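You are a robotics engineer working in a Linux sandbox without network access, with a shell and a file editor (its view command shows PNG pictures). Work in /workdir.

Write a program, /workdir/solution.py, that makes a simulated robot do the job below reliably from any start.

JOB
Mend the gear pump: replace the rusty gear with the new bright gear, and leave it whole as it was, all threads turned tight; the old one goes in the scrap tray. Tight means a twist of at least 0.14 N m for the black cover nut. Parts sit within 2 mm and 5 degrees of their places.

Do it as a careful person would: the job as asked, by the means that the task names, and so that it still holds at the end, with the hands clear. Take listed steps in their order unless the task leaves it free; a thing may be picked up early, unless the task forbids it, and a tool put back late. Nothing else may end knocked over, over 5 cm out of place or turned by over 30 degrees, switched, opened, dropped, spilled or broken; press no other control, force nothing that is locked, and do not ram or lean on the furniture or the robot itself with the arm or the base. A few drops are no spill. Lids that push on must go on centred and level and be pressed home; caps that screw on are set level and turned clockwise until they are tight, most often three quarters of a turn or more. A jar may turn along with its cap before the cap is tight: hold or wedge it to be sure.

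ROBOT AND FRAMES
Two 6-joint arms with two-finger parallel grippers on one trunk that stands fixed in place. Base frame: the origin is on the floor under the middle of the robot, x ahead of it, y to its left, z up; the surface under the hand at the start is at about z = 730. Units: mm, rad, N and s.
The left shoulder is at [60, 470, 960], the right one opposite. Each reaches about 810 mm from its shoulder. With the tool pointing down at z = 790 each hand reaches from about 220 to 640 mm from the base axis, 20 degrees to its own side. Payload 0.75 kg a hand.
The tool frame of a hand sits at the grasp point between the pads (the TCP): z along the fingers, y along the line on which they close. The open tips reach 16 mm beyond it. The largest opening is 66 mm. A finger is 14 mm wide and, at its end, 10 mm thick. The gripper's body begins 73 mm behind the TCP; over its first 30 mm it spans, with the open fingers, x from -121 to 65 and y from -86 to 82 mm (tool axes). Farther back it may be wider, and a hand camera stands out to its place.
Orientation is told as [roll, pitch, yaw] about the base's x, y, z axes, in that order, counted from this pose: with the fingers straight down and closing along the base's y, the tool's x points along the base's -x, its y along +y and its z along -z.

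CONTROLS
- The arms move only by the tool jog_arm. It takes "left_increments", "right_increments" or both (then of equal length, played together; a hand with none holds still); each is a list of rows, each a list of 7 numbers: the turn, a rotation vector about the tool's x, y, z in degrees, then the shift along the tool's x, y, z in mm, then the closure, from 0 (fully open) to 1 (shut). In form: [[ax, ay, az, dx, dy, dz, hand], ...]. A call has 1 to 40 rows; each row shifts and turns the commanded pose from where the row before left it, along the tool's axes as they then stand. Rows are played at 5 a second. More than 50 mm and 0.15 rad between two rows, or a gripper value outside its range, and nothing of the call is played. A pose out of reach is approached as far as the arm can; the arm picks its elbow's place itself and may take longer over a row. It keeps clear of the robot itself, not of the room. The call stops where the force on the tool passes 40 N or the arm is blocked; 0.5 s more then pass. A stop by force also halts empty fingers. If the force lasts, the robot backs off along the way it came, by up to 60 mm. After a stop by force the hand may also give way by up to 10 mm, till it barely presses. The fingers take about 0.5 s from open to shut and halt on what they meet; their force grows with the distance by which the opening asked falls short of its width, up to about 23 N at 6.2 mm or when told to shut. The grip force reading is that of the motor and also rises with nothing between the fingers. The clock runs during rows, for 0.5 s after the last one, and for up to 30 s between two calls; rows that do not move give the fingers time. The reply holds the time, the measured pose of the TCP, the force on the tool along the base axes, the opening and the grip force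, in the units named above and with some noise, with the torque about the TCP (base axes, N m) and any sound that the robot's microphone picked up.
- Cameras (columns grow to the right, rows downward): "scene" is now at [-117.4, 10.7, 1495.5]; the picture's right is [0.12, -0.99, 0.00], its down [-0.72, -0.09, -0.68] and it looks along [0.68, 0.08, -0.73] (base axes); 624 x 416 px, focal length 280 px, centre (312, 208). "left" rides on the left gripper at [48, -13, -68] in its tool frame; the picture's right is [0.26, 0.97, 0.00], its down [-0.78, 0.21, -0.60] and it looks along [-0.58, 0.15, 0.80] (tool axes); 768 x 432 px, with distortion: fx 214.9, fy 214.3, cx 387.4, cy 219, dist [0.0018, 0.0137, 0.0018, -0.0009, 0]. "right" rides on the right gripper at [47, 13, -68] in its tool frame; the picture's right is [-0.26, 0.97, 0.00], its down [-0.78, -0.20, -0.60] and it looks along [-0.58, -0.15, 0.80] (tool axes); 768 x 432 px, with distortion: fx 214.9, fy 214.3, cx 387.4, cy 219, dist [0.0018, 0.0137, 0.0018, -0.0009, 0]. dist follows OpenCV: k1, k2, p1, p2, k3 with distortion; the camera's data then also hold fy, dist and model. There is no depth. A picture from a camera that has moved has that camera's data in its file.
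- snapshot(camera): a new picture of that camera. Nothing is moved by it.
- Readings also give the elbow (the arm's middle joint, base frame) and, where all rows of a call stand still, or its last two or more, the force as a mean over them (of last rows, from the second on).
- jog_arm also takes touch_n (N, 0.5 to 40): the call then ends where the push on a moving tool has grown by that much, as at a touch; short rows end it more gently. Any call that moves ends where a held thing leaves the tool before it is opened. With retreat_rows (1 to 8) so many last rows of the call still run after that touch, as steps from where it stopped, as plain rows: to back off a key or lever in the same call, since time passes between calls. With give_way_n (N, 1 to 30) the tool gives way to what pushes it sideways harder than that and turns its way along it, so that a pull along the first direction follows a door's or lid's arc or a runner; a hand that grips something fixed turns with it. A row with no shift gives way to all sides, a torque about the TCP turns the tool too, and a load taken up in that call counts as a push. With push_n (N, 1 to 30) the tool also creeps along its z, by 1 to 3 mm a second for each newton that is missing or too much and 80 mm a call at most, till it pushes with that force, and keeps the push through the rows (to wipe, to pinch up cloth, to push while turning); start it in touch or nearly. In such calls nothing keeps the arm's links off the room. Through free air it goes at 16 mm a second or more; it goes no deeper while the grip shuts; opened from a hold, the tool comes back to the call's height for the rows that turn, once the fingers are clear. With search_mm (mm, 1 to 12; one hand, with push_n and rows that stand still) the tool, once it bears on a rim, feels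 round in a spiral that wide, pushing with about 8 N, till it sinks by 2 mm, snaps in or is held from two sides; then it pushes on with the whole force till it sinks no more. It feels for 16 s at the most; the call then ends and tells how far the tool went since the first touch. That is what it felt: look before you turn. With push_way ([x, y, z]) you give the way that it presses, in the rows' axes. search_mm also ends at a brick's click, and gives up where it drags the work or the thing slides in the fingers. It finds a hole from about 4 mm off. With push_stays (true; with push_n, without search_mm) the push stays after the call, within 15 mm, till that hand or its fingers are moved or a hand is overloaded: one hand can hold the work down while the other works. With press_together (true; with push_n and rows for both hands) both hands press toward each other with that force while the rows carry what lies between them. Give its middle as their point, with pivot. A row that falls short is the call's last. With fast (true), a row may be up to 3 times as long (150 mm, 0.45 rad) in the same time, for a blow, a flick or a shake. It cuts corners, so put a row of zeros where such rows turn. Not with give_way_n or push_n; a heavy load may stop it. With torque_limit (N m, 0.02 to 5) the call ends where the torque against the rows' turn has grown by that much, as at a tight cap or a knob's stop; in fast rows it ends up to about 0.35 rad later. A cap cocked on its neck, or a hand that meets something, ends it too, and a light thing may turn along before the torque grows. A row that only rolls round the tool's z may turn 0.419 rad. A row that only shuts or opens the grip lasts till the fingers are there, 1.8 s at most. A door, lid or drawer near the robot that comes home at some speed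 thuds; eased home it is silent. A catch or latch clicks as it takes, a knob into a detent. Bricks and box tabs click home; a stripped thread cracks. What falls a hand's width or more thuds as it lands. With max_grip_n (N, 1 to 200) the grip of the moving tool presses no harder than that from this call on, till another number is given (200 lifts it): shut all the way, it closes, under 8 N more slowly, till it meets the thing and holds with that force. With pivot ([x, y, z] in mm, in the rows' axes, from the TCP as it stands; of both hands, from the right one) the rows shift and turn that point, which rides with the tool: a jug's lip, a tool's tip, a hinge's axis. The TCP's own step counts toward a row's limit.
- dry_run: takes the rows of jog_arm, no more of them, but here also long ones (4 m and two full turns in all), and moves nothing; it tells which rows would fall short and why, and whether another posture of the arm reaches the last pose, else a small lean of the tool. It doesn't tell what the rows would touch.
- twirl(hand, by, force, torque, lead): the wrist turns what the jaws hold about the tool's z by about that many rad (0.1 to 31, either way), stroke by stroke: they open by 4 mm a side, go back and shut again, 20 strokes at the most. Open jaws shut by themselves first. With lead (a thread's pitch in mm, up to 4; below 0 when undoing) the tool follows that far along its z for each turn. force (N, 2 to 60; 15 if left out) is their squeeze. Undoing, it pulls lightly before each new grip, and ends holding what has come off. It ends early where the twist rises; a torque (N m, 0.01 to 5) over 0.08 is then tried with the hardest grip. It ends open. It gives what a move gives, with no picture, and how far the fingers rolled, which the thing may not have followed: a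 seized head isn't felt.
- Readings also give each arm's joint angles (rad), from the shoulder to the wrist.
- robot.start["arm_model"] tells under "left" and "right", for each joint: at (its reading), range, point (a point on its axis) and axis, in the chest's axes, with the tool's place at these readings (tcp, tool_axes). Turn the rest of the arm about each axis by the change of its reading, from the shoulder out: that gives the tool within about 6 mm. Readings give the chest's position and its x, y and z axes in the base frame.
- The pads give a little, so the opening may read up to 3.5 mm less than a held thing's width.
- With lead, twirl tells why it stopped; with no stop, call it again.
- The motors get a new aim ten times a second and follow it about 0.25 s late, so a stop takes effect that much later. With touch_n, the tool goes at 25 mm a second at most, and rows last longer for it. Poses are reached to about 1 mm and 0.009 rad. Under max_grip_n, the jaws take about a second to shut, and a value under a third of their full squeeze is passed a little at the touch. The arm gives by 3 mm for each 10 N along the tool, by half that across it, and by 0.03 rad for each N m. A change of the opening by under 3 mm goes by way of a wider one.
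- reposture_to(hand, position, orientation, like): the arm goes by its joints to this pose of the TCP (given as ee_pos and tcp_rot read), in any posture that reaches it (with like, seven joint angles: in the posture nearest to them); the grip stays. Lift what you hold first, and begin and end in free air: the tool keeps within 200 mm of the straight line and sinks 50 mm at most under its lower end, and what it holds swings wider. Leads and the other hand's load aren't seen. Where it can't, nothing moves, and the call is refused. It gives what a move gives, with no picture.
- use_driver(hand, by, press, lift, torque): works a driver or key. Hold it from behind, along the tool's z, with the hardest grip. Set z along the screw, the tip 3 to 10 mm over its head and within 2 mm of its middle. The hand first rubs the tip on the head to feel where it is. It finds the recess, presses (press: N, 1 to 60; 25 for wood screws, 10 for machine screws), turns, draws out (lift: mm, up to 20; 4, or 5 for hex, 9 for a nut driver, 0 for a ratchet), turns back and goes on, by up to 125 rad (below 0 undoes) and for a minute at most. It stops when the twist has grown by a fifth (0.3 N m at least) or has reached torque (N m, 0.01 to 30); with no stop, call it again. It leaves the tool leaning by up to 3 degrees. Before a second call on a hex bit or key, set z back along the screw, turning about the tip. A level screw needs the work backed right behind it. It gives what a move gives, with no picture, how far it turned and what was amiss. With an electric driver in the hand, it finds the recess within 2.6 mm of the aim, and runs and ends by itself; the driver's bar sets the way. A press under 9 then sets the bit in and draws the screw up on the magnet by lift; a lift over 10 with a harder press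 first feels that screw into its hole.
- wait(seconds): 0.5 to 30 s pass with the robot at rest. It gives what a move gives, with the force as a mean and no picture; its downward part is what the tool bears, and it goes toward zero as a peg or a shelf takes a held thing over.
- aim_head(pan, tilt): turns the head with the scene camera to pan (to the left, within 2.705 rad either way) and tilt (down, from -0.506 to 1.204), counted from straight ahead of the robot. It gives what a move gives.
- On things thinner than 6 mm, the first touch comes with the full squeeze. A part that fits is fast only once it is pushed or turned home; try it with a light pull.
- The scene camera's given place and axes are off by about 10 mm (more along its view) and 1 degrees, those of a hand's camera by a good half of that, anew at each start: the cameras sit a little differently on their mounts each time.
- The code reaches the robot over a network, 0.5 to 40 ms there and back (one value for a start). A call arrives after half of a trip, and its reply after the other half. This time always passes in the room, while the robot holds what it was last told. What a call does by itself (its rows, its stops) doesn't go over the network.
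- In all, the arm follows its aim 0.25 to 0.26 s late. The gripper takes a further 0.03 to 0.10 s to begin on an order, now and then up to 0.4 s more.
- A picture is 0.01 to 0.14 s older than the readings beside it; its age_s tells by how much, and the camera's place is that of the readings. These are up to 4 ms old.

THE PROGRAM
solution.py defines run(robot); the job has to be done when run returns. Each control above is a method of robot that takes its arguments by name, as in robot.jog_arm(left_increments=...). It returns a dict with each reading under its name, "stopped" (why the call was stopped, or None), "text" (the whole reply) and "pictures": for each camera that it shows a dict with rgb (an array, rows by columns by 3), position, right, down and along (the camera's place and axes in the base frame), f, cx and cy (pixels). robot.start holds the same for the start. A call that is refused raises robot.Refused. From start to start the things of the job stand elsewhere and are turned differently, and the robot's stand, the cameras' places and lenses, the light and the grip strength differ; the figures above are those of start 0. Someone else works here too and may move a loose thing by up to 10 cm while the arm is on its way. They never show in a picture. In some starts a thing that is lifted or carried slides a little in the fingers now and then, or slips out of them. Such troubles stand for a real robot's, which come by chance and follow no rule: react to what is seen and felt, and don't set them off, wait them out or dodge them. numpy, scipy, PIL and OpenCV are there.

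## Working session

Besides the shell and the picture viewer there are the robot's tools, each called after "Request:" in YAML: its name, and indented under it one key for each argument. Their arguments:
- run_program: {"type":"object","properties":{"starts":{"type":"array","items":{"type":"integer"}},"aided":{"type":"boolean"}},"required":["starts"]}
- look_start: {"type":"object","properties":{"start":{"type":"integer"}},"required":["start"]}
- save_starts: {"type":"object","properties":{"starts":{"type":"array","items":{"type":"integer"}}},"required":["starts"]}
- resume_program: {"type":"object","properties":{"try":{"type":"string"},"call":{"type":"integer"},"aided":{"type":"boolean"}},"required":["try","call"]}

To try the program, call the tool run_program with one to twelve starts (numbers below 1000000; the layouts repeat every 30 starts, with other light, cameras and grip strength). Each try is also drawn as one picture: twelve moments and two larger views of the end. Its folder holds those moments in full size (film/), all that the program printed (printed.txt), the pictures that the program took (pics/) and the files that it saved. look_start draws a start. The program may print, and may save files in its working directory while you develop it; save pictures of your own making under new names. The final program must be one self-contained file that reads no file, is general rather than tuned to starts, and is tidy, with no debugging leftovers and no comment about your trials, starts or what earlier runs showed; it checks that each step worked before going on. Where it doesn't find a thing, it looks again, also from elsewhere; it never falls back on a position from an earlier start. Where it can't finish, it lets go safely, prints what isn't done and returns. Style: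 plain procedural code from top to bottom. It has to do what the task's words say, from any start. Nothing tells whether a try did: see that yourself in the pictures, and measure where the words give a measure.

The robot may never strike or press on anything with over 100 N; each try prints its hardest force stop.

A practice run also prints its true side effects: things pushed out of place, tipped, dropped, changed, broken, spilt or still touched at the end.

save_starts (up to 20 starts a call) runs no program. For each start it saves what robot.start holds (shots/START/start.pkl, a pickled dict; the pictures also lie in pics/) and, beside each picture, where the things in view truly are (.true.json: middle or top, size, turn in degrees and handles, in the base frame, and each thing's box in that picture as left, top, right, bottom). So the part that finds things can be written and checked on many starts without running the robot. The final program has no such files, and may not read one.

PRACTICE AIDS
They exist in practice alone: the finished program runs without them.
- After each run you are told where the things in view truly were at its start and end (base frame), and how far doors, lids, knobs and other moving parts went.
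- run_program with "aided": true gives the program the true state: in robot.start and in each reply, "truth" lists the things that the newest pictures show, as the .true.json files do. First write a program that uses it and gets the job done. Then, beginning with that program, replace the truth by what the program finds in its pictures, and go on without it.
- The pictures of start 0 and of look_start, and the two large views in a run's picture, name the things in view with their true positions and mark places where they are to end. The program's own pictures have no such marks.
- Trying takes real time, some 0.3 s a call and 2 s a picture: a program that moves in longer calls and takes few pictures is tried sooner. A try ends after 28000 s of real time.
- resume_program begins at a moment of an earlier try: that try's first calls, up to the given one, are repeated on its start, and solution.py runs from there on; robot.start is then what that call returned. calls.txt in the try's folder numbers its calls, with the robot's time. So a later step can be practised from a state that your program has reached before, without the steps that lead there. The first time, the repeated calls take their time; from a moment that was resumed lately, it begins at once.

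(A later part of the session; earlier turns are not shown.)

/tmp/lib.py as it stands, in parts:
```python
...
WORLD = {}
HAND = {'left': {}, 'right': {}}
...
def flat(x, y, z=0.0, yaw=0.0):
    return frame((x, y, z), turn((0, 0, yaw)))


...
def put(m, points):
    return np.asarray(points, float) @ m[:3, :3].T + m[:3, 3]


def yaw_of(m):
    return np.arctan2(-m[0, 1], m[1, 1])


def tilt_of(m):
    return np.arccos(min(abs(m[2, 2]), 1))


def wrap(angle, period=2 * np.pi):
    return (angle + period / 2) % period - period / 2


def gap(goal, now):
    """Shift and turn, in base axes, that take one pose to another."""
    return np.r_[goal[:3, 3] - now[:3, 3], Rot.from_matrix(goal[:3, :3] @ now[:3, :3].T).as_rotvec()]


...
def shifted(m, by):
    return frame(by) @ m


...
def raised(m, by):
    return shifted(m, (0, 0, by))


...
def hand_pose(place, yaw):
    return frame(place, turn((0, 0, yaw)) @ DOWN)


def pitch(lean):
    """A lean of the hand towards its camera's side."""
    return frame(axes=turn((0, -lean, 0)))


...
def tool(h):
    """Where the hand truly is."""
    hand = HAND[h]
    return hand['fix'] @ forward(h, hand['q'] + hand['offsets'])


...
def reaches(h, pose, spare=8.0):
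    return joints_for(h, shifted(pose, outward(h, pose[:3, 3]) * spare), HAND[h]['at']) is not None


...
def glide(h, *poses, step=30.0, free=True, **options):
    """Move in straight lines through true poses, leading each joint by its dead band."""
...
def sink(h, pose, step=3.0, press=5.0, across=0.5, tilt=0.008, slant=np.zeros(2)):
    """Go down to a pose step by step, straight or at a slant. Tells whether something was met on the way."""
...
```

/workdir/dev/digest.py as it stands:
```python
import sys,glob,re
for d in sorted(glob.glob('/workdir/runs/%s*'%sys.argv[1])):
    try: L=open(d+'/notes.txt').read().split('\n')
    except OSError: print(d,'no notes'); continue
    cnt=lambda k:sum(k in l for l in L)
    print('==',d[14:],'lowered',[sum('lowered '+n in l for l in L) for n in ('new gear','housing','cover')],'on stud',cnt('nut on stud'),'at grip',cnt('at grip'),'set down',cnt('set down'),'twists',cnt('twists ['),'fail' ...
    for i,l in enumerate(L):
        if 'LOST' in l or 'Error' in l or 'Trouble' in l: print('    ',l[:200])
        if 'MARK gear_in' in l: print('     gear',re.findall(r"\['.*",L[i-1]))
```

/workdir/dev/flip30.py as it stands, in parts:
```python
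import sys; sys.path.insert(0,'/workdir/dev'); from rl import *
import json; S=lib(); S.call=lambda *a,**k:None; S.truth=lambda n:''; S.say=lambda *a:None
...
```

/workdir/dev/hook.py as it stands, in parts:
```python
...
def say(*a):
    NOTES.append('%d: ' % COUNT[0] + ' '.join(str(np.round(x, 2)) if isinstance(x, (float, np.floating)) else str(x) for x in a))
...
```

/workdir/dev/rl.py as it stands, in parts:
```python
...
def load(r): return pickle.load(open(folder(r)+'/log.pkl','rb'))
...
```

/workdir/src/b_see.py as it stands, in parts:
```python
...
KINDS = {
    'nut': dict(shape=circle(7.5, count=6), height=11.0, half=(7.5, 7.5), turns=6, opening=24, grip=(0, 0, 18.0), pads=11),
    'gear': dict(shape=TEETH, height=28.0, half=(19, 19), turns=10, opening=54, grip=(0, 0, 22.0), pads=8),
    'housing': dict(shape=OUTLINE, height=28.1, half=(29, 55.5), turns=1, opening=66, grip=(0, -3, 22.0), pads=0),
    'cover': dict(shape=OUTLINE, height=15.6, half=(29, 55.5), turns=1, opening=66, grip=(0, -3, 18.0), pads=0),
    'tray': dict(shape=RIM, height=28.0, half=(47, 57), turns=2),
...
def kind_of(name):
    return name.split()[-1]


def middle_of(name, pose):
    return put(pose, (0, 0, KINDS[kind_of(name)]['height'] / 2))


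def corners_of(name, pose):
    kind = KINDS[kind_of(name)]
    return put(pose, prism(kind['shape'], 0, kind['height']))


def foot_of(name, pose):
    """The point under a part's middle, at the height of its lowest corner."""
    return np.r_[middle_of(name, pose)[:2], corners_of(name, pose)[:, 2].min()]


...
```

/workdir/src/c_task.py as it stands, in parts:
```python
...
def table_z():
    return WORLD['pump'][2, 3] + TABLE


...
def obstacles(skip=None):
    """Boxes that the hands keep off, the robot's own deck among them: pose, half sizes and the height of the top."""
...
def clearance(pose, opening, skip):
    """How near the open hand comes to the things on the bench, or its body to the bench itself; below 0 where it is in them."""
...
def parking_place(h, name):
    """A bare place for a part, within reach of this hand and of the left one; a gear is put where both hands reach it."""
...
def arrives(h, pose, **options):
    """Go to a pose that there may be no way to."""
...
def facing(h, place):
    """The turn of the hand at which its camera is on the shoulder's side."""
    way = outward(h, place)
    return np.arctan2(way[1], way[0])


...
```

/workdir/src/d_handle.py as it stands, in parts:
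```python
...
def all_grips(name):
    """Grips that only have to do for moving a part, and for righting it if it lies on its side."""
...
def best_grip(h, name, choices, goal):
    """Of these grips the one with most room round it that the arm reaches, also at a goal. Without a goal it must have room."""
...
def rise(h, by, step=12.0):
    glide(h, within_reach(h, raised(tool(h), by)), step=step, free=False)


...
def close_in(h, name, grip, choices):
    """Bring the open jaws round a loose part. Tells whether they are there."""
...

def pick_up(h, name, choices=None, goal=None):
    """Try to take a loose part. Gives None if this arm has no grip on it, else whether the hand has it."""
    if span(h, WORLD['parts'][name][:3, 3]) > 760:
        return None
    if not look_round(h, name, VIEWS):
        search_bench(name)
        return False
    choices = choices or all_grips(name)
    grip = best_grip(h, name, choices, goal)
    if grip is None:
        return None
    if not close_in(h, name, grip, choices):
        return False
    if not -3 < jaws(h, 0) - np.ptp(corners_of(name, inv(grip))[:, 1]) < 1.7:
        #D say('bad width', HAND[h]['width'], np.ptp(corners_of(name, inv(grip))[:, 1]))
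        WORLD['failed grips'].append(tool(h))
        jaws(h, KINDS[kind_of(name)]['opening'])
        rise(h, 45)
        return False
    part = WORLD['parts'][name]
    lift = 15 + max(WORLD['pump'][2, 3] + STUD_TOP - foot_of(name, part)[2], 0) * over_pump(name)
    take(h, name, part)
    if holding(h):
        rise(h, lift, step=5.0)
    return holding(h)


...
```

Request:
run_program:
  starts: [241,260,251,257,269,273]
  aided: true

```text
start 241: the program ran to its end; ended at 1508 s after 984 calls; force stops 0; side effects: none; picture: runs/036_start241/film.png
truly, at the start (base frame, mm): bright gear middle [407.0, -144.0, 764.0], turned -78.0 degrees; blue gear housing middle [425.0, 70.0, 792.0], turned -90.0 degrees; gold pump cover middle [425.0, 70.0, 814.0], turned -90.0 degrees; black cover nut middle [425.0, 116.0, 827.0], turned -90.0 degrees; black cover nut middle [407.0, 27.0, 827.0], turned -90.0 degrees; black cover nut middle [442.0, 27.0, 827.0], turned -90.0 degrees; scrap tray top [328.0, 8.0, 734.0], turned 90.0 degrees; yellow nut driver middle [495.0, 230.0, 804.0], turned -90.0 degrees; gear carton middle [407.0, -144.0, 740.0], turned -78.0 degrees; scrap tray middle [328.0, 8.0, 744.0], turned 90.0 degrees; forged piston middle [315.0, -341.0, 791.0], turned -90.0 degrees; black guide plate middle [293.0, 478.0, 764.0], turned -90.0 degrees; rocker stud middle [285.0, 538.0, 761.0], turned 90.0 degrees; gear pump leaflet middle [695.0, 54.0, 863.0], turned -83.0 degrees; red pin button middle [315.0, -447.0, 747.0], turned 90.0 degrees; rocker stud middle [285.0, 574.0, 761.0], turned 90.0 degrees
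truly, at the end (base frame, mm): blue gear housing middle [425.0, 70.0, 792.0], turned -90.0 degrees; gold pump cover middle [425.0, 70.0, 814.0], turned -90.0 degrees; black cover nut middle [425.0, 116.0, 827.0], turned 136.0 degrees; black cover nut middle [407.0, 27.0, 827.0], turned 132.0 degrees; black cover nut middle [442.0, 27.0, 827.0], turned 134.0 degrees; rusty gear middle [329.0, 7.0, 748.0], turned 13.0 degrees; scrap tray top [328.0, 8.0, 734.0], turned 90.0 degrees; forged piston middle [315.0, -341.0, 791.0], turned -90.0 degrees; black guide plate middle [293.0, 478.0, 764.0], turned -90.0 degrees; red pin button middle [315.0, -447.0, 747.0], turned 90.0 degrees; steel wrist pin middle [315.0, -495.0, 769.0], turned 90.0 degrees; rocker stud middle [285.0, 538.0, 761.0], turned 90.0 degrees; rocker stud middle [285.0, 574.0, 761.0], turned 90.0 degrees; yellow nut driver middle [495.0, 230.0, 804.0], turned -90.0 degrees; silver spring retainer middle [285.0, 615.0, 758.0], turned 90.0 degrees; gear carton middle [412.0, -151.0, 740.0], turned -77.0 degrees
The first nut stands 0.27 N m, as read at the wrist.
The second nut stands 0.30 N m, as read at the wrist.
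The third nut stands 0.26 N m, as read at the wrist.
The pump is mended.
calls 984 cpu 150

start 260: the program ran to its end; ended at 1372 s after 916 calls; force stops 0; side effects: none; picture: runs/036_start260/film.png
truly, at the start (base frame, mm): bright gear middle [439.0, -98.0, 764.0], turned -117.0 degrees; blue gear housing middle [425.0, 70.0, 792.0], turned -90.0 degrees; gold pump cover middle [425.0, 70.0, 814.0], turned -90.0 degrees; black cover nut middle [425.0, 116.0, 827.0], turned -90.0 degrees; black cover nut middle [407.0, 27.0, 827.0], turned -90.0 degrees; black cover nut middle [442.0, 27.0, 827.0], turned -90.0 degrees; scrap tray top [310.0, -70.0, 734.0], turned -128.0 degrees; yellow nut driver middle [495.0, 230.0, 804.0], turned -90.0 degrees; scrap tray middle [310.0, -70.0, 744.0], turned -128.0 degrees; gear carton middle [439.0, -98.0, 740.0], turned -117.0 degrees; black guide plate middle [293.0, 478.0, 764.0], turned -90.0 degrees; forged piston middle [315.0, -341.0, 791.0], turned -90.0 degrees; rocker stud middle [285.0, 538.0, 761.0], turned 90.0 degrees; gear pump leaflet middle [666.0, 36.0, 863.0], turned -94.0 degrees; rocker stud middle [285.0, 574.0, 761.0], turned 90.0 degrees; silver spring retainer middle [285.0, 615.0, 758.0], turned 90.0 degrees
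truly, at the end (base frame, mm): blue gear housing middle [425.0, 70.0, 792.0], turned -90.0 degrees; gold pump cover middle [425.0, 70.0, 814.0], turned -90.0 degrees; black cover nut middle [425.0, 116.0, 827.0], turned 137.0 degrees; black cover nut middle [407.0, 27.0, 827.0], turned 131.0 degrees; black cover nut middle [442.0, 27.0, 827.0], turned 132.0 degrees; rusty gear middle [308.0, -68.0, 748.0], turned -44.0 degrees; scrap tray top [310.0, -70.0, 734.0], turned -128.0 degrees; forged piston middle [315.0, -341.0, 791.0], turned -90.0 degrees; black guide plate middle [293.0, 478.0, 764.0], turned -90.0 degrees; red pin button middle [315.0, -447.0, 747.0], turned 90.0 degrees; steel wrist pin middle [315.0, -495.0, 769.0], turned 90.0 degrees; rocker stud middle [285.0, 538.0, 761.0], turned 90.0 degrees; rocker stud middle [285.0, 574.0, 761.0], turned 90.0 degrees; yellow nut driver middle [495.0, 230.0, 804.0], turned -90.0 degrees; scrap tray middle [310.0, -70.0, 744.0], turned -128.0 degrees; gear carton middle [439.0, -98.0, 740.0], turned -117.0 degrees
The first nut stands 0.23 N m, as read at the wrist.
The second nut stands 0.23 N m, as read at the wrist.
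The third nut stands 0.23 N m, as read at the wrist.
The pump is mended.
calls 916 cpu 115

start 251: the program ran to its end; ended at 1374 s after 952 calls; force stops 0; side effects: none; picture: runs/036_start251/film.png
truly, at the start (base frame, mm): bright gear middle [506.0, -58.0, 764.0], turned -72.0 degrees; blue gear housing middle [425.0, 70.0, 792.0], turned -90.0 degrees; gold pump cover middle [425.0, 70.0, 814.0], turned -90.0 degrees; black cover nut middle [425.0, 116.0, 827.0], turned -90.0 degrees; black cover nut middle [407.0, 27.0, 827.0], turned -90.0 degrees; black cover nut middle [442.0, 27.0, 827.0], turned -90.0 degrees; scrap tray top [277.0, -77.0, 734.0], turned -80.0 degrees; scrap tray middle [277.0, -77.0, 744.0], turned -80.0 degrees; gear carton middle [506.0, -58.0, 740.0], turned -72.0 degrees; forged piston middle [315.0, -341.0, 791.0], turned -90.0 degrees; yellow nut driver middle [495.0, 230.0, 804.0], turned -90.0 degrees; gear pump leaflet middle [693.0, 99.0, 863.0], turned -99.0 degrees
truly, at the end (base frame, mm): bright gear middle [425.0, 86.0, 792.0], turned -90.0 degrees; bright gear middle [425.0, 54.0, 792.0], turned -72.0 degrees; blue gear housing middle [297.0, 185.0, 744.0], turned 1.0 degrees; gold pump cover middle [305.0, 245.0, 737.0], turned 2.0 degrees; black cover nut middle [296.0, 321.0, 735.0], turned 30.0 degrees; black cover nut middle [334.0, 321.0, 735.0], turned 31.0 degrees; black cover nut middle [265.0, 320.0, 735.0], turned 30.0 degrees; rusty gear middle [279.0, -77.0, 748.0], turned 3.0 degrees; scrap tray top [277.0, -77.0, 734.0], turned -80.0 degrees; forged piston middle [315.0, -341.0, 791.0], turned -90.0 degrees; black guide plate middle [293.0, 478.0, 764.0], turned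 -90.0 degrees; red pin button middle [315.0, -447.0, 747.0], turned 90.0 degrees; steel wrist pin middle [315.0, -495.0, 769.0], turned 90.0 degrees; rocker stud middle [285.0, 538.0, 761.0], turned 90.0 degrees; rocker stud middle [285.0, 574.0, 761.0], turned 90.0 degrees; yellow nut driver middle [495.0, 230.0, 804.0], turned -90.0 degrees
Stopped: the housing could not be picked up.
Not done: see the rusty gear into the tray, fit the housing, fit the cover, tighten the first nut, tighten the second nut, tighten the third nut.
calls 952 cpu 173

start 257: the program ran to its end; ended at 1384 s after 879 calls; force stops 0; side effects: none; picture: runs/036_start257/film.png
truly, at the start (base frame, mm): bright gear middle [434.0, -62.0, 764.0], turned -70.0 degrees; blue gear housing middle [425.0, 120.0, 792.0], turned -90.0 degrees; gold pump cover middle [425.0, 120.0, 814.0], turned -90.0 degrees; black cover nut middle [425.0, 166.0, 827.0], turned -90.0 degrees; black cover nut middle [407.0, 77.0, 827.0], turned -90.0 degrees; black cover nut middle [442.0, 77.0, 827.0], turned -90.0 degrees; scrap tray top [292.0, 13.0, 734.0], turned -88.0 degrees; yellow nut driver middle [495.0, 280.0, 804.0], turned -90.0 degrees; scrap tray middle [292.0, 13.0, 744.0], turned -88.0 degrees; gear carton middle [434.0, -62.0, 740.0], turned -70.0 degrees; forged piston middle [315.0, -291.0, 791.0], turned -90.0 degrees; gear pump leaflet middle [672.0, 24.0, 863.0], turned -99.0 degrees; black guide plate middle [293.0, 528.0, 764.0], turned -90.0 degrees; red pin button middle [315.0, -397.0, 747.0], turned 90.0 degrees
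truly, at the end (base frame, mm): blue gear housing middle [425.0, 120.0, 792.0], turned -90.0 degrees; gold pump cover middle [425.0, 121.0, 814.0], turned -90.0 degrees; black cover nut middle [425.0, 166.0, 827.0], turned 140.0 degrees; black cover nut middle [407.0, 77.0, 827.0], turned 134.0 degrees; black cover nut middle [442.0, 77.0, 827.0], turned 134.0 degrees; rusty gear middle [298.0, 7.0, 748.0], turned -11.0 degrees; scrap tray top [293.0, 12.0, 734.0], turned -88.0 degrees; forged piston middle [315.0, -291.0, 791.0], turned -90.0 degrees; steel wrist pin middle [315.0, -445.0, 769.0], turned 90.0 degrees; red pin button middle [315.0, -397.0, 747.0], turned 90.0 degrees; black guide plate middle [293.0, 528.0, 764.0], turned -90.0 degrees; yellow nut driver middle [495.0, 280.0, 804.0], turned -90.0 degrees; rocker stud middle [285.0, 588.0, 761.0], turned 90.0 degrees; rocker stud middle [285.0, 624.0, 761.0], turned 90.0 degrees; silver spring retainer middle [285.0, 665.0, 758.0], turned 90.0 degrees; gear carton middle [434.0, -62.0, 740.0], turned -70.0 degrees
The first nut stands 0.27 N m, as read at the wrist.
The second nut stands 0.27 N m, as read at the wrist.
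The third nut stands 0.29 N m, as read at the wrist.
The pump is mended.
calls 879 cpu 151

start 269: the program ran to its end; ended at 1448 s after 970 calls; force stops 0; side effects: none; picture: runs/036_start269/film.png
truly, at the start (base frame, mm): bright gear middle [434.0, -95.0, 764.0], turned -75.0 degrees; blue gear housing middle [425.0, 120.0, 792.0], turned -90.0 degrees; gold pump cover middle [425.0, 120.0, 814.0], turned -90.0 degrees; black cover nut middle [425.0, 166.0, 827.0], turned -90.0 degrees; black cover nut middle [407.0, 77.0, 827.0], turned -90.0 degrees; black cover nut middle [442.0, 77.0, 827.0], turned -90.0 degrees; scrap tray top [273.0, -38.0, 734.0], turned -90.0 degrees; yellow nut driver middle [495.0, 280.0, 804.0], turned -90.0 degrees; gear carton middle [434.0, -95.0, 740.0], turned -75.0 degrees; scrap tray middle [273.0, -38.0, 744.0], turned -90.0 degrees; forged piston middle [315.0, -291.0, 791.0], turned -90.0 degrees; gear pump leaflet middle [675.0, 59.0, 863.0], turned -74.0 degrees; black guide plate middle [293.0, 528.0, 764.0], turned -90.0 degrees; red pin button middle [315.0, -397.0, 747.0], turned 90.0 degrees
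truly, at the end (base frame, mm): blue gear housing middle [425.0, 120.0, 792.0], turned -90.0 degrees; gold pump cover middle [425.0, 120.0, 814.0], turned -90.0 degrees; black cover nut middle [425.0, 166.0, 827.0], turned 137.0 degrees; black cover nut middle [407.0, 77.0, 827.0], turned 115.0 degrees; black cover nut middle [442.0, 77.0, 827.0], turned 133.0 degrees; rusty gear middle [273.0, -37.0, 748.0], turned 2.0 degrees; scrap tray top [272.0, -37.0, 734.0], turned -90.0 degrees; forged piston middle [315.0, -291.0, 791.0], turned -90.0 degrees; steel wrist pin middle [315.0, -445.0, 769.0], turned 90.0 degrees; red pin button middle [315.0, -397.0, 747.0], turned 90.0 degrees; black guide plate middle [293.0, 528.0, 764.0], turned -90.0 degrees; yellow nut driver middle [495.0, 280.0, 804.0], turned -90.0 degrees; rocker stud middle [285.0, 588.0, 761.0], turned 90.0 degrees; rocker stud middle [285.0, 624.0, 761.0], turned 90.0 degrees; silver spring retainer middle [285.0, 665.0, 758.0], turned 90.0 degrees; gear carton middle [434.0, -95.0, 740.0], turned -75.0 degrees
The first nut stands 0.23 N m, as read at the wrist.
The second nut stands 0.24 N m, as read at the wrist.
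The third nut stands 0.21 N m, as read at the wrist.
The pump is mended.
calls 970 cpu 111

start 273: the program ran to its end; ended at 2132 s after 1233 calls; force stops 0; side effects: none; picture: runs/036_start273/film.png
truly, at the start (base frame, mm): bright gear middle [553.0, 39.0, 764.0], turned -68.0 degrees; blue gear housing middle [475.0, 171.0, 792.0], turned -90.0 degrees; gold pump cover middle [475.0, 171.0, 814.0], turned -90.0 degrees; black cover nut middle [475.0, 216.0, 827.0], turned -90.0 degrees; black cover nut middle [457.0, 127.0, 827.0], turned -90.0 degrees; black cover nut middle [492.0, 127.0, 827.0], turned -90.0 degrees; scrap tray top [410.0, -31.0, 734.0], turned 121.0 degrees; yellow nut driver middle [545.0, 330.0, 804.0], turned -90.0 degrees; scrap tray middle [410.0, -31.0, 744.0], turned 121.0 degrees; forged piston middle [365.0, -241.0, 791.0], turned -90.0 degrees; gear carton middle [553.0, 39.0, 740.0], turned -68.0 degrees; black guide plate middle [343.0, 578.0, 764.0], turned -90.0 degrees; rocker stud middle [335.0, 638.0, 761.0], turned 90.0 degrees; red pin button middle [365.0, -347.0, 747.0], turned 90.0 degrees; gear pump leaflet middle [730.0, 173.0, 863.0], turned -92.0 degrees; rocker stud middle [335.0, 674.0, 761.0], turned 90.0 degrees
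truly, at the end (base frame, mm): blue gear housing middle [475.0, 170.0, 792.0], turned -90.0 degrees; gold pump cover middle [474.0, 171.0, 814.0], turned -90.0 degrees; black cover nut middle [475.0, 216.0, 827.0], turned 144.0 degrees; black cover nut middle [457.0, 127.0, 827.0], turned -160.0 degrees; black cover nut middle [492.0, 127.0, 827.0], turned 140.0 degrees; rusty gear middle [411.0, -33.0, 748.0], turned 15.0 degrees; scrap tray top [410.0, -31.0, 734.0], turned 121.0 degrees; steel wrist pin middle [365.0, -395.0, 769.0], turned 90.0 degrees; forged piston middle [365.0, -241.0, 791.0], turned -90.0 degrees; red pin button middle [365.0, -347.0, 747.0], turned 90.0 degrees; black guide plate middle [343.0, 578.0, 764.0], turned -90.0 degrees; yellow nut driver middle [545.0, 330.0, 804.0], turned -90.0 degrees; rocker stud middle [335.0, 638.0, 761.0], turned 90.0 degrees; rocker stud middle [335.0, 674.0, 761.0], turned 90.0 degrees; bushed connecting rod middle [365.0, -602.0, 742.0], turned -90.0 degrees; silver spring retainer middle [335.0, 715.0, 758.0], turned 90.0 degrees
The first nut stands 0.27 N m, as read at the wrist.
The second nut stands 0.26 N m, as read at the wrist.
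The third nut stands 0.26 N m, as read at the wrist.
The pump is mended.
calls 1233 cpu 464
```

```bash
cd /workdir; python dev/digest.py 036; grep -E "housing|MARK|set down" runs/036_start251/notes.txt | cut -c1-200 | head -50
```

```text
== 036_start241 lowered [1, 1, 1] on stud 3 at grip 10 set down 7 twists 6 fail 0 regrip 10 blind 0 noload 0
     gear ["['[0, 16, 15] y-90 t0', '[0, -16, 15] y-72 t0']"]
== 036_start251 lowered [1, 0, 0] on stud 0 at grip 25 set down 9 twists 0 fail 0 regrip 3 blind 0 noload 0
     368: LOST cover [-63.69  97.97  94.74   0.1    0.15 -40.46] ['[-92, 45, -40] y-84 t0']
     472: LOST housing [  4.75  -7.92  75.62  -0.43  -1.5  -90.29] ['[0, 0, 15] y-90 t0']
     gear ["['[0, 16, 15] y-90 t0', '[0, -16, 15] y-72 t0']"]
     639: LOST housing [-98.21  74.18  88.11   1.21   1.12 -18.36] ['[-128, 115, -33] y1 t0']
         raise Trouble('the %s could not be picked up' % name)
     <run_path>.Trouble: the housing could not be picked up
== 036_start257 lowered [1, 1, 1] on stud 3 at grip 10 set down 8 twists 6 fail 0 regrip 1 blind 0 noload 0
     gear ["['[0, 16, 15] y-90 t0', '[0, -16, 15] y-72 t0']"]
== 036_start260 lowered [1, 1, 1] on stud 4 at grip 10 set down 8 twists 6 fail 0 regrip 1 blind 0 noload 0
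     gear ["['[0, 16, 15] y-90 t0', '[0, -16, 15] y180 t0']"]
== 036_start269 lowered [1, 1, 1] on stud 6 at grip 10 set down 7 twists 6 fail 0 regrip 2 blind 0 noload 0
     gear ["['[0, 16, 15] y-90 t0', '[0, -16, 15] y179 t0']"]
== 036_start273 lowered [1, 1, 1] on stud 3 at grip 19 set down 13 twists 6 fail 0 regrip 0 blind 31 noload 0
     354: LOST cover [  3.84  -2.72  90.79   0.66  -1.12 -90.55] ['[-1, 0, 37] y-90 t0']
     375: LOST cover [-56.17  85.29  97.89  -0.16  -0.66 -47.37] ['[-106, 23, -40] y-45 t180']
     gear ["['[0, 15, 15] y-90 t0', '[0, -17, 15] y144 t0']"]
     670: LOST cover [-129.04  153.25  159.39  -41.66  -65.46  -54.36] ['[-236, 53, -18] y18 t90']
85: set down new gear [ 0.02  0.29 -0.06] 0.66 [-152.98  -35.05  -24.31    9.74   -3.63  152.82]
90: MARK ready
167: set down first nut [-1.22  0.21 -0.69] 0.21 [-128.2   250.77  -27.73   -1.11    0.64   -0.07]
254: set down second nut [ 0.78  0.05 -1.46] 0.44 [-89.95 250.6  -31.17  -1.44   0.21   0.27]
345: set down third nut [ 0.67 -0.51 -1.45] 0.74 [-158.89  250.09  -30.52   -1.47    0.04   -0.15]
348: MARK nuts_off
406: set down cover [ 1.07 -0.6  -0.76] 0.3 [-151.64  174.99  -30.39   -0.22   -9.66   -0.35]
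433: set down cover [ 0.43  0.22 18.89] 0.37 [-117.17  175.85  -11.28   -0.56   -0.55   -0.18]
443: set down cover [-0.4   0.61 -1.08] 0.37 [-117.98  176.29  -31.43   -0.64   -0.56   -0.02]
448: sight housing [(0.81, array([ 0.51, -0.94, 14.65]), 0, 0), (0.6, array([ 0.55, -1.03, 14.6 ]), -180, 0)] ['[0, 0, 15] y-90 t0']
450: sight housing [(0.82, array([ 0.38,  0.6 , 14.05]), 0, 0)] ['[0, 0, 15] y-90 t0']
467: at grip housing [-0.39  0.63 -0.43  0.32 -0.2   0.03] [  0.75  -3.03  22.43  -0.41  -0.1  -90.19]
470: load housing 0.7 [-0.02  0.01 -0.04] [ 5.24 -0.21 25.43]
472: LOST housing [  4.75  -7.92  75.62  -0.43  -1.5  -90.29] ['[0, 0, 15] y-90 t0']
476: sight housing [(0.8, array([-0.13, -0.15, 14.37]), 0, 0), (0.62, array([-0.1 , -0.23, 14.32]), -180, 0)] ['[0, 0, 15] y-90 t0']
478: sight housing [(0.86, array([-0.72, -0.32, 15.03]), 0, 0)] ['[0, 0, 15] y-90 t0']
495: at grip housing [ 1.61 -1.89  0.84 -0.51 -0.38  0.03] [ -2.33  -1.43  22.14   0.1    0.7  -90.14]
498: load housing 0.72 [ 0.24 -0.04 -0.04] [ 2.39 -0.31 22.11]
500: load housing 0.75 [-0.17  0.04 -0.03] [ 2.35 -0.22 22.15]
502: load housing 0.84 [-0.09 -0.46  0.15] [ 2.23 -0.19 25.11]
513: load housing 0.84 [ 0.02  0.26 -0.1 ] [ 2.31 -0.16 25.17]
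513: set down housing [ 0.24  1.24 -0.44] 0.19 [-123.49   89.7   -22.43   -0.19    0.44   -0.16]
516: MARK open
557: set down old gear [0.47 0.44 1.61] 3.41 [-149.38 -145.15  -19.24   -2.66   -1.63  -17.46]
562: MARK scrapped
613: MARK gear_in
615: sight housing [(0.95, array([-125.72,   89.45,  -33.04]), 90, 0), (0.72, array([-125.58,   89.41,  -32.62]), -90, 0)] ['[-126, 90, -33] y0 t0']
617: sight housing [(0.91, array([-125.94,   89.8 ,  -33.41]), 90, 0), (0.62, array([-125.91,   89.78,  -33.28]), -90, 0)] ['[-126, 90, -33] y0 t0']
632: at grip housing [ 0.91 -1.81  0.16 -0.03 -0.03 -0.19] [-123.85   91.61  -25.63    0.03    0.03    0.03]
635: load housing 0.87 [ 0.03 -0.15 -0.11] [ 1.82 -0.21 21.6 ]
637: load housing 0.85 [-0.09  0.1   0.02] [ 1.86 -0.18 21.52]
639: LOST housing [-98.21  74.18  88.11   1.21   1.12 -18.36] ['[-128, 115, -33] y1 t0']
643: sight housing [(0.76, array([-126.83,  114.23,  -32.42]), 91, 0), (0.68, array([-126.76,  114.41,  -32.58]), 91, 0)] ['[-128, 115, -33] y1 t0']
645: sight housing [(0.94, array([-127.52,  115.26,  -33.07]), 91, 0), (0.69, array([-127.48,  115.24,  -32.87]), -89, 0)] ['[-128, 115, -33] y1 t0']
647: sight housing [(0.93, array([-127.17,  114.2 ,  -32.65]), 91, 0), (0.66, array([-127.14,  114.19,  -32.54]), -89, 0)] ['[-128, 115, -33] y1 t0']
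659: at grip housing [ 0.42 -1.04 -7.88  0.05 -0.29  0.19] [-124.59  115.28  -16.82   -0.04    0.29    0.52]
663: sight housing [(0.93, array([-127.5 ,  115.28,  -32.81]), 91, 0), (0.68, array([-127.47,  115.25,  -32.65]), -89, 0)] ['[-128, 115, -33] y1 t0']
665: sight housing [(0.93, array([-127.22,  114.78,  -32.69]), 91, 0), (0.68, array([-127.19,  114.78,  -32.48]), -89, 0)] ['[-128, 115, -33] y1 t0']
667: sight housing [(0.87, array([-127.39,  114.16,  -32.72]), 91, 0), (0.76, array([-126.81,  114.15,  -32.68]), -89, 0)] ['[-128, 115, -33] y1 t0']
679: at grip housing [-1.35  1.04 -8.48  0.41  0.33  0.54] [-139.03  112.95  -16.29   -0.42   -0.33    0.2 ]
683: sight housing [(0.97, array([-126.97,  114.66,  -32.6 ]), 91, 0), (0.68, array([-126.95,  114.67,  -32.36]), -89, 0)] ['[-128, 115, -33] y1 t0']
685: sight housing [(0.95, array([-127.31,  114.73,  -32.62]), 91, 0), (0.69, array([-127.28,  114.72,  -32.39]), -89, 0)] ['[-128, 115, -33] y1 t0']
687: sight housing [(0.94, array([-127.01,  115.24,  -33.27]), 91, 0), (0.64, array([-127.  ,  115.23,  -33.28]), -89, 0)] ['[-128, 115, -33] y1 t0']
699: at grip housing [-0.71  0.17 -9.11  0.44  0.58 -0.28] [-123.3   115.1   -16.21    0.91   -0.69 -179.05]
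703: sight housing [(0.95, array([-127.24,  114.62,  -32.4 ]), 91, 0), (0.68, array([-127.21,  114.63,  -32.18]), -89, 0)] ['[-128, 115, -33] y1 t0']
705: sight housing [(0.93, array([-126.96,  114.8 ,  -32.81]), 91, 0), (0.67, array([-126.93,  114.78,  -32.65]), -89, 0)] ['[-128, 115, -33] y1 t0']
707: sight housing [(0.94, array([-126.93,  114.36,  -32.31]), 91, 0), (0.78, array([-126.12,  114.41,  -32.47]), -89, 0)] ['[-128, 115, -33] y1 t0']
718: at grip housing [-0.04  0.68 -8.1   0.26 -0.07  0.  ] [-107.89  113.97  -16.26   -0.26    0.08    0.87]
722: sight housing [(0.91, array([-127.5 ,  114.31,  -32.63]), 91, 0), (0.68, array([-127.48,  114.3 ,  -32.49]), -89, 0)] ['[-128, 115, -33] y1 t0']
724: sight housing [(0.96, array([-127.34,  114.9 ,  -32.78]), 91, 0), (0.67, array([-127.32,  114.87,  -32.61]), -89, 0)] ['[-128, 115, -33] y1 t0']
```

```bash
cd /workdir && for s in 273 269; do echo == $s; grep -E "twists|run down|nut on stud|first turn|turned" runs/036_start$s/notes.txt | cut -c1-210 | awk -F: '$1>600' | head -75; done
```

```text
== 273
971: nut on stud [-0.33  0.04 50.1 ] [ 1.2 -2.1 15.9]
973: first turn [  -0.66   45.4    68.39    1.18    0.56 -165.15] [ 0.1 -0.1 -1.2] 12.0
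982: run down 599.49 12.3 [  -0.49   44.96   67.07   -0.57    0.25 -164.24] 0.04
986: run down 898.68 11.8 [  -0.32   44.44   67.9    -0.16   -0.28 -163.79] 0.04
990: run down 1198.17 12.3 [   0.62   45.28   66.92    0.1    -0.1  -163.43] 0.06
994: run down 1497.77 12.1 [   0.16   45.14   65.84    0.06   -0.27 -163.21] 0.02
998: run down 1797.65 12.1 [   0.16   45.14   65.84    0.06   -0.27 -162.87] 0.04
1002: run down 2096.74 12.2 [   0.48   45.36   64.85    0.16   -0.16 -162.23] 0.06
1011: twists [0.   0.04 0.05 0.23 0.27 0.26] 12.1 12.4 [-0.14 45.64 64.32 -0.23  0.21 50.34]
1011: run down 2184.63 12.4 [-0.14 45.64 64.32 -0.23  0.21 50.34] 0.26
1016: twists [0.   0.23 0.34] 12.1 12.2 [ -0.13  45.02  64.32  -0.18   0.18 111.46]
1016: run down 2186.92 12.2 [ -0.13  45.02  64.32  -0.18   0.18 111.46] 0.34
1093: nut on stud [-0.29  0.22 49.85] [ 2.1 -0.8 12.2]
1095: first turn [ -16.44  -44.1    68.32    1.27    1.09 -173.89] [-1.5  0.7  4.3] 11.9
1104: run down 599.77 12.2 [ -17.74  -44.21   66.86    0.05    0.09 -173.26] 0.01
1108: run down 899.6 11.9 [ -17.83  -44.63   66.29    0.06   -0.15 -173.05] 0.04
1112: run down 1199.03 12.3 [ -17.14  -43.83   65.73    0.12   -0.21 -172.53] 0.03
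1117: run down 1498.23 12.1 [ -17.76  -44.2    65.23    0.05    0.09 -171.25] 0.08
1121: run down 1798.11 12.2 [ -17.71  -44.25   63.57    0.17   -0.04 -171.25] 0.0
1126: run down 2097.02 12.1 [ -17.69  -43.77   63.29    0.22    0.13 -170.2 ] 0.04
1134: twists [0.   0.1  0.19 0.26 0.29] 12.15 12.2 [-16.9  -43.3   63.82  -0.11  -0.22  47.85]
1134: run down 2178.56 12.2 [-16.9  -43.3   63.82  -0.11  -0.22  47.85] 0.29
1139: twists [0.   0.22 0.3 ] 12.15 12.3 [-17.83 -43.84  64.1   -0.02   0.17 106.67]
1139: run down 2181.25 12.3 [-17.83 -43.84  64.1   -0.02   0.17 106.67] 0.3
1172: nut on stud [-0.67 -0.39 50.73] [ 2.1 -3.2 12. ]
1174: first turn [  18.06  -43.35   66.43    1.38   -0.81 -171.35] [-3.1  1.6 -3.6] 11.9
1185: run down 599.37 12.1 [  17.92  -43.23   67.88    0.37    0.12 -170.55] -0.02
1190: run down 898.8 12.1 [  18.08  -43.86   68.65    0.63   -0.36 -170.06] 0.04
1194: run down 1198.63 12.1 [  17.1   -44.07   67.32   -0.03   -0.19 -169.9 ] 0.01
1198: run down 1498.51 12.3 [  18.5   -43.25   66.45    0.33   -0.3  -169.58] 0.02
1202: run down 1797.83 12.1 [  17.78  -43.19   64.51   -0.1    -0.13 -168.58] 0.01
1206: run down 2097.43 12.0 [  18.18  -43.93   64.71    0.62   -0.37 -168.06] 0.01
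1218: twists [0.   0.02 0.09 0.17 0.29 0.28] 12.1 12.5 [ 18.28 -42.85  66.45  -0.16  -0.18  46.88]
1218: run down 2183.03 12.5 [ 18.28 -42.85  66.45  -0.16  -0.18  46.88] 0.28
1224: twists [0.   0.2  0.32] 12.1 12.3 [ 17.58 -42.89  62.52   0.06   0.05 107.93]
1224: run down 2185.55 12.3 [ 17.58 -42.89  62.52   0.06   0.05 107.93] 0.32
== 269
667: nut on stud [-0.26  1.55 50.85] [-7.3  8.  11.1]
669: first turn [  -0.82   46.35   67.59    0.96    0.57 -173.29] [ 2.2 -2.   1.1] 12.3
680: run down 599.71 12.2 [  -0.16   46.12   66.52   -0.24    0.46 -172.91] 0.01
684: run down 899.2 12.3 [   0.77   46.11   68.14    0.03   -0.01 -172.91] 0.02
688: run down 1198.91 12.4 [  -0.9    45.82   67.61   -0.33    0.12 -172.69] 0.07
695: run down 1498.46 12.5 [  -0.08   45.9    66.67   -0.31   -0.11 -171.95] 0.02
699: run down 1797.94 12.5 [   0.07   45.46   66.67    0.03   -0.01 -171.65] 0.03
706: run down 2097.14 12.3 [   1.13   46.57   65.2    -0.02   -0.18 -170.34] 0.01
715: twists [0.   0.05 0.16 0.2  0.29 0.26] 12.35 12.3 [-0.04 46.33 65.72  0.1   0.19 42.68]
715: run down 2183.94 12.3 [-0.04 46.33 65.72  0.1   0.19 42.68] 0.26
724: twists [0.   0.25 0.2  0.21 0.21 0.19 0.16] 12.35 13.4 [-0.02 45.86 64.67 -0.08 -0.09 93.17]
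724: run down 2195.12 13.4 [-0.02 45.86 64.67 -0.08 -0.09 93.17] 0.16
757: nut on stud [ 1.31 -0.72 50.9 ] [ 4.5 -3.7 10.9]
759: first turn [-15.82 -47.46  69.99  -1.28  -0.98 176.79] [ 1.5 -2.7  0.8] 12.3
775: nut on stud [ 2.04 -0.43 50.74] [ 3.  -1.8 11.5]
777: first turn [-16.   -46.9   69.42  -1.46  -0.25 176.51] [ 2.  -3.2  2.2] 12.3
794: nut on stud [ 2.53 -0.39 50.64] [-5.6  5.9  5.5]
796: first turn [-16.97 -47.9   69.61  -1.29  -2.13 176.42] [ 2.5 -4.1  4.2] 12.3
814: nut on stud [-0.22 -0.24 50.94] [-0.2  0.3  5.7]
816: first turn [-16.37 -44.17  68.    -1.16  -2.42 176.14] [ 1.   1.8 -1.5] 12.4
826: run down 599.54 12.3 [-18.79 -43.44  65.58   0.47  -0.24 178.12] 0.0
832: run down 899.03 12.1 [-17.63 -43.63  65.53  -0.14  -0.06 178.56] -0.01
836: run down 1198.63 12.5 [-18.36 -43.37  65.73   0.04  -0.02 178.72] 0.02
840: run down 1498.51 12.5 [-18.17 -43.58  65.53   0.1   -0.08 178.72] -0.01
845: run down 1797.83 12.5 [-17.06 -43.49  64.53  -0.08  -0.13 179.42] 0.03
849: run down 2097.54 12.1 [-18.75 -43.47  62.56   0.29  -0.04 179.73] 0.02
856: twists [0.   0.16 0.25 0.28] 12.45 12.4 [-18.08 -43.13  65.25   0.12  -0.01  22.63]
856: run down 2194.54 12.4 [-18.08 -43.13  65.25   0.12  -0.01  22.63] 0.28
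866: twists [0.   0.27 0.21 0.21 0.22 0.18 0.15 0.19] 12.45 13.6 [-18.12 -43.77  64.12  -0.17   0.03  69.65]
866: run down 2208.24 13.6 [-18.12 -43.77  64.12  -0.17   0.03  69.65] 0.19
905: nut on stud [-0.26  0.38 50.69] [-11.4  11.9   6.6]
907: first turn [  17.98  -43.52   68.43    1.25    0.89 -179.  ] [ 0.9 -1.   0.4] 12.3
915: run down 599.83 12.1 [  17.78  -43.06   70.04   -0.     -0.16 -178.54] 0.02
919: run down 899.77 12.3 [  16.16  -43.49   66.23   -0.56    0.18 -178.74] 0.06
924: run down 1198.97 12.3 [  16.54  -43.33   63.69   -0.31    0.17 -177.96] 0.04
928: run down 1498.57 12.3 [  16.56  -43.35   65.01   -0.13   -0.02 -177.74] 0.03
932: run down 1798.06 12.3 [  17.    -43.81   66.1     0.11   -0.29 -177.33] 0.02
936: run down 2097.88 12.1 [  17.25  -43.05   63.15   -0.37   -0.01 -176.9 ] -0.02
952: twists [0.   0.11 0.17 0.24 0.23 0.21 0.23 0.23 0.24 0.2  0.21 0.16] 12.3 13.4 [ 17.01 -43.11  64.85   0.06   0.35  25.57]
952: run down 2195.69 13.4 [ 17.01 -43.11  64.85   0.06   0.35  25.57] 0.16
961: twists [0.   0.18 0.21 0.2  0.15] 12.3 13.4 [ 16.37 -43.63  63.34  -0.01   0.19  87.59]
961: run down 2203.08 13.4 [ 16.37 -43.63  63.34  -0.01   0.19  87.59] 0.15
```

```bash
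cd /workdir && python - <<'EOF'
import sys; sys.path.insert(0,'dev'); from ed import *
sub('d_handle','''def pick_up(h, name, choices=None, goal=None):''','''def failed_near(name):
    return [norm(pose[:2, 3] - middle_of(name, WORLD['parts'][name])[:2]) < 45 for pose in WORLD['failed grips']]


def room_round(name, grip):
    return clearance(WORLD['parts'][name] @ grip, KINDS[kind_of(name)]['opening'], name)


def shoves(h, name):
    """Ways to push a part clear with shut fingers: the worth of each, the hand's first pose, and the part's shift."""
    part, found = WORLD['parts'][name], []
    foot, corners = foot_of(name, part), corners_of(name, part)
    boxes = [(box, half) for box, half, top in obstacles(name) if top > corners[:, 2].min() + 3]

    def gaps(by):
        return np.array([(abs(put(inv(box), corners + by)[:, :2]) - half).max(1).min() for box, half in boxes])

    for heading in yaw_of(part) + np.arange(0, 12, 1 if kind_of(name) in ('nut', 'gear') else 3) * np.pi / 6:
        way = np.array([np.cos(heading), np.sin(heading), 0])
        start = foot + way * (((corners - foot) @ way).min() - 20) + (0, 0, 21)
        poses = [hand_pose(start, heading + k * np.pi / 2) @ pitch(lean) for k in range(4) for lean in (0, 0.3)]
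        for length in range(15, 91, 15):
            if (gaps(way * length) < np.minimum(gaps(0), 5) - 2).any():
                break
            poses = [pose for pose in poses if all(clearance(shifted(pose, way * k), 0, name) > 2
                                                   and reaches(h, shifted(pose, way * k + (0, 0, 45))) for k in (0, length + 8))]
            WORLD['parts'][name] = shifted(part, way * length)
            grip = best_grip(h, name, all_grips(name), None) if poses else None
            if grip is not None:
                pose = min(poses, key=lambda pose: 10 * tilt_of(pose) + abs(wrap(yaw_of(pose) - facing(h, start))))
                found.append((min(room_round(name, grip), 12) - 15 * tilt_of(grip) - 0.08 * length, pose, way * length))
    WORLD['parts'][name] = part
    return found


def shove(h, name):
    """Push a part that is hemmed in to where the jaws can get round it. Tells whether there was a way to."""
    found = shoves(h, name)
    if not found:
        return False
    _, pose, by = max(found, key=lambda item: item[0])
    if not arrives(h, raised(pose, 45), width=0):
        return False
    sink(h, pose, across=1.0)
    there, way = gap(pose, tool(h))[2] > -5, by / norm(by)
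    if there:
        glide(h, shifted(pose, by + 8 * way), step=4, free=False, touch_n=20)
        #D say('shoved', name, by, gap(shifted(pose, by + 8 * way), tool(h)) * U)
        glide(h, shifted(tool(h), -6 * way), step=4, free=False)
        WORLD['failed grips'] = [other for other, near in zip(WORLD['failed grips'], failed_near(name)) if not near]
        WORLD['parts'][name] = shifted(WORLD['parts'][name], by)
    rise(h, 45)
    return there


def pick_up(h, name, choices=None, goal=None):''')
sub('d_handle','''    if grip is None:
        return None
    if not close_in(h, name, grip, choices):
        return False
''','''    if grip is None:
        return None
    on_bench = foot_of(name, WORLD['parts'][name])[2] < table_z() + 12
    if on_bench and (room_round(name, grip) < 0 or sum(failed_near(name)) > 2) and shove(h, name):
        return False
    if not close_in(h, name, grip, choices):
        return False
''')
EOF
cat > dev/shove_map.py <<'EOF'
import sys,time; sys.path.insert(0,'/workdir/dev'); from rl import *
S=lib(); S.say=lambda *a:None
H,W,n=pickle.load(open('/workdir/runs/036_start251/mark_gear_in.pkl','rb')); S.HAND.update(H); S.WORLD.update(W); P=W['pump']
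print({k:S.put(S.inv(P),v[:3,3]).round() for k,v in W['parts'].items()})
rng=np.random.default_rng(1)
def overlap(name,pose):
    c=S.corners_of(name,pose); c=np.vstack([c,(c+c.mean(0))/2,c.mean(0)])
    return min((abs(S.put(S.inv(b),c)[:,:2])-h).max(1).min() for b,h,t in S.obstacles(name) if t>S.table_z()+3)<0
def test(name,pose):
    S.WORLD['parts'][name]=pose
    g=S.best_grip('left',name,S.all_grips(name),S.parking_place('left',name))
    if g is None: return 'none'
    r=S.room_round(name,g)
    if r>=0: return 'room'
    t=time.time(); f=S.shoves('left',name)
    if not f: print(name,S.put(S.inv(P),pose[:3,3]).round(),round(np.degrees(S.yaw_of(pose))),'room %.0f'%r,'NO SHOVE'); return 'stuck'
    w,p,by=max(f,key=lambda i:i[0]); print(name,S.put(S.inv(P),pose[:3,3]).round(),round(np.degrees(S.yaw_of(pose))),'room %.0f'%r,'-> %.1f'%w,by.round(),'yaw %d tilt %d'%(np.degrees(S.yaw_of(p)),np.degrees(S.tilt_of(p))),'%.1fs'%(time.time()-t)); return 'shove'
print(test('housing',P@S.flat(-127.3,115,S.TABLE,np.radians(91))))
from collections import Counter
for name in ('housing','new gear'):
    res=[]
    while len(res)<150:
        pose=P@S.flat(rng.uniform(-200,90),rng.uniform(-130,200),S.TABLE,rng.uniform(0,6.3))
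        if not overlap(name,pose): res.append(test(name,pose))
    print(Counter(res)); S.WORLD['parts'].pop(name)
EOF
timeout 550 python dev/shove_map.py
```

```text
{'tray': array([-148., -147.,  -48.]), 'carton': array([  80., -132.,  -47.]), 'first nut': array([-127.,  250.,  -47.]), 'second nut': array([-89., 250., -47.]), 'third nut': array([-158.,  250.,  -47.]), 'cover': array([-121.,  176.,  -47.]), 'housing': array([-126.,   89.,  -47.]), 'old gear': array([-146., -147.,  -44.])}
housing [-127.  115.  -47.] 91 room -5 -> 0.0 [-30.  -1.   0.] yaw -88 tilt 0 1.0s
shove
housing [-189.   44.  -47.] 166 room -24 NO SHOVE
housing [-184.   -3.  -47.] -158 room -13 NO SHOVE
housing [-172.   -6.  -47.] 165 room -8 -> -1.2 [24. 87.  0.] yaw 164 tilt 17 1.8s
housing [-38. 124. -47.] 104 room -2 -> -5.1 [29.  7.  0.] yaw -76 tilt 0 0.7s
housing [-179.   41.  -47.] 10 room -27 NO SHOVE
housing [-176.   22.  -47.] -160 room -3 NO SHOVE
housing [-181.   68.  -47.] 163 room -12 NO SHOVE
housing [-189.   12.  -47.] 161 room -22 NO SHOVE
housing [ 85.   7. -47.] -1 room -12 NO SHOVE
housing [-176.   63.  -47.] 17 room -8 -> -2.5 [ 26. -86.   0.] yaw -163 tilt 17 1.6s
housing [-189.   33.  -47.] -177 room -27 NO SHOVE
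housing [-176.   25.  -47.] 12 room -23 NO SHOVE
housing [-197.   53.  -47.] -175 room -28 NO SHOVE
housing [-193.   32.  -47.] -6 room -27 NO SHOVE
housing [-187.   79.  -47.] -16 room -22 NO SHOVE
housing [-166.  -13.  -47.] 12 room -13 NO SHOVE
Counter({'room': 134, 'stuck': 13, 'shove': 3})
new gear [-185.  -64.  -47.] 148 room -3 -> -3.0 [-26. -14.   0.] yaw -151 tilt 17 1.3s
new gear [ -25. -115.  -47.] 148 room -3 NO SHOVE
new gear [ -19. -108.  -47.] 94 room -7 NO SHOVE
new gear [   3. -110.  -47.] 167 room -6 NO SHOVE
new gear [ 77.   1. -47.] 143 room -15 NO SHOVE
new gear [-176.  -67.  -47.] 65 room -3 -> 7.2 [45.  4.  0.] yaw -174 tilt 17 1.3s
new gear [ 73. -72. -47.] -13 room -20 NO SHOVE
new gear [-182.  -68.  -47.] -154 room -3 NO SHOVE
new gear [-165.  122.  -47.] -21 room -1 -> 2.9 [-15.  -2.   0.] yaw 9 tilt 0 1.1s
new gear [ 84. -15. -47.] -90 room -4 NO SHOVE
new gear [ -28. -122.  -47.] -47 room -2 NO SHOVE
new gear [ 89. -37. -47.] -35 room -16 NO SHOVE
new gear [ 71. -12. -47.] 165 room -13 NO SHOVE
new gear [ 74. -32. -47.] 163 room -9 NO SHOVE
new gear [ -23. -126.  -47.] 28 room -2 NO SHOVE
new gear [-156.  -64.  -47.] -176 room -1 -> 8.9 [30.  2.  0.] yaw -175 tilt 17 1.2s
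new gear [ 75.  19. -47.] 76 room -0 NO SHOVE
Counter({'room': 133, 'stuck': 13, 'shove': 4})
```

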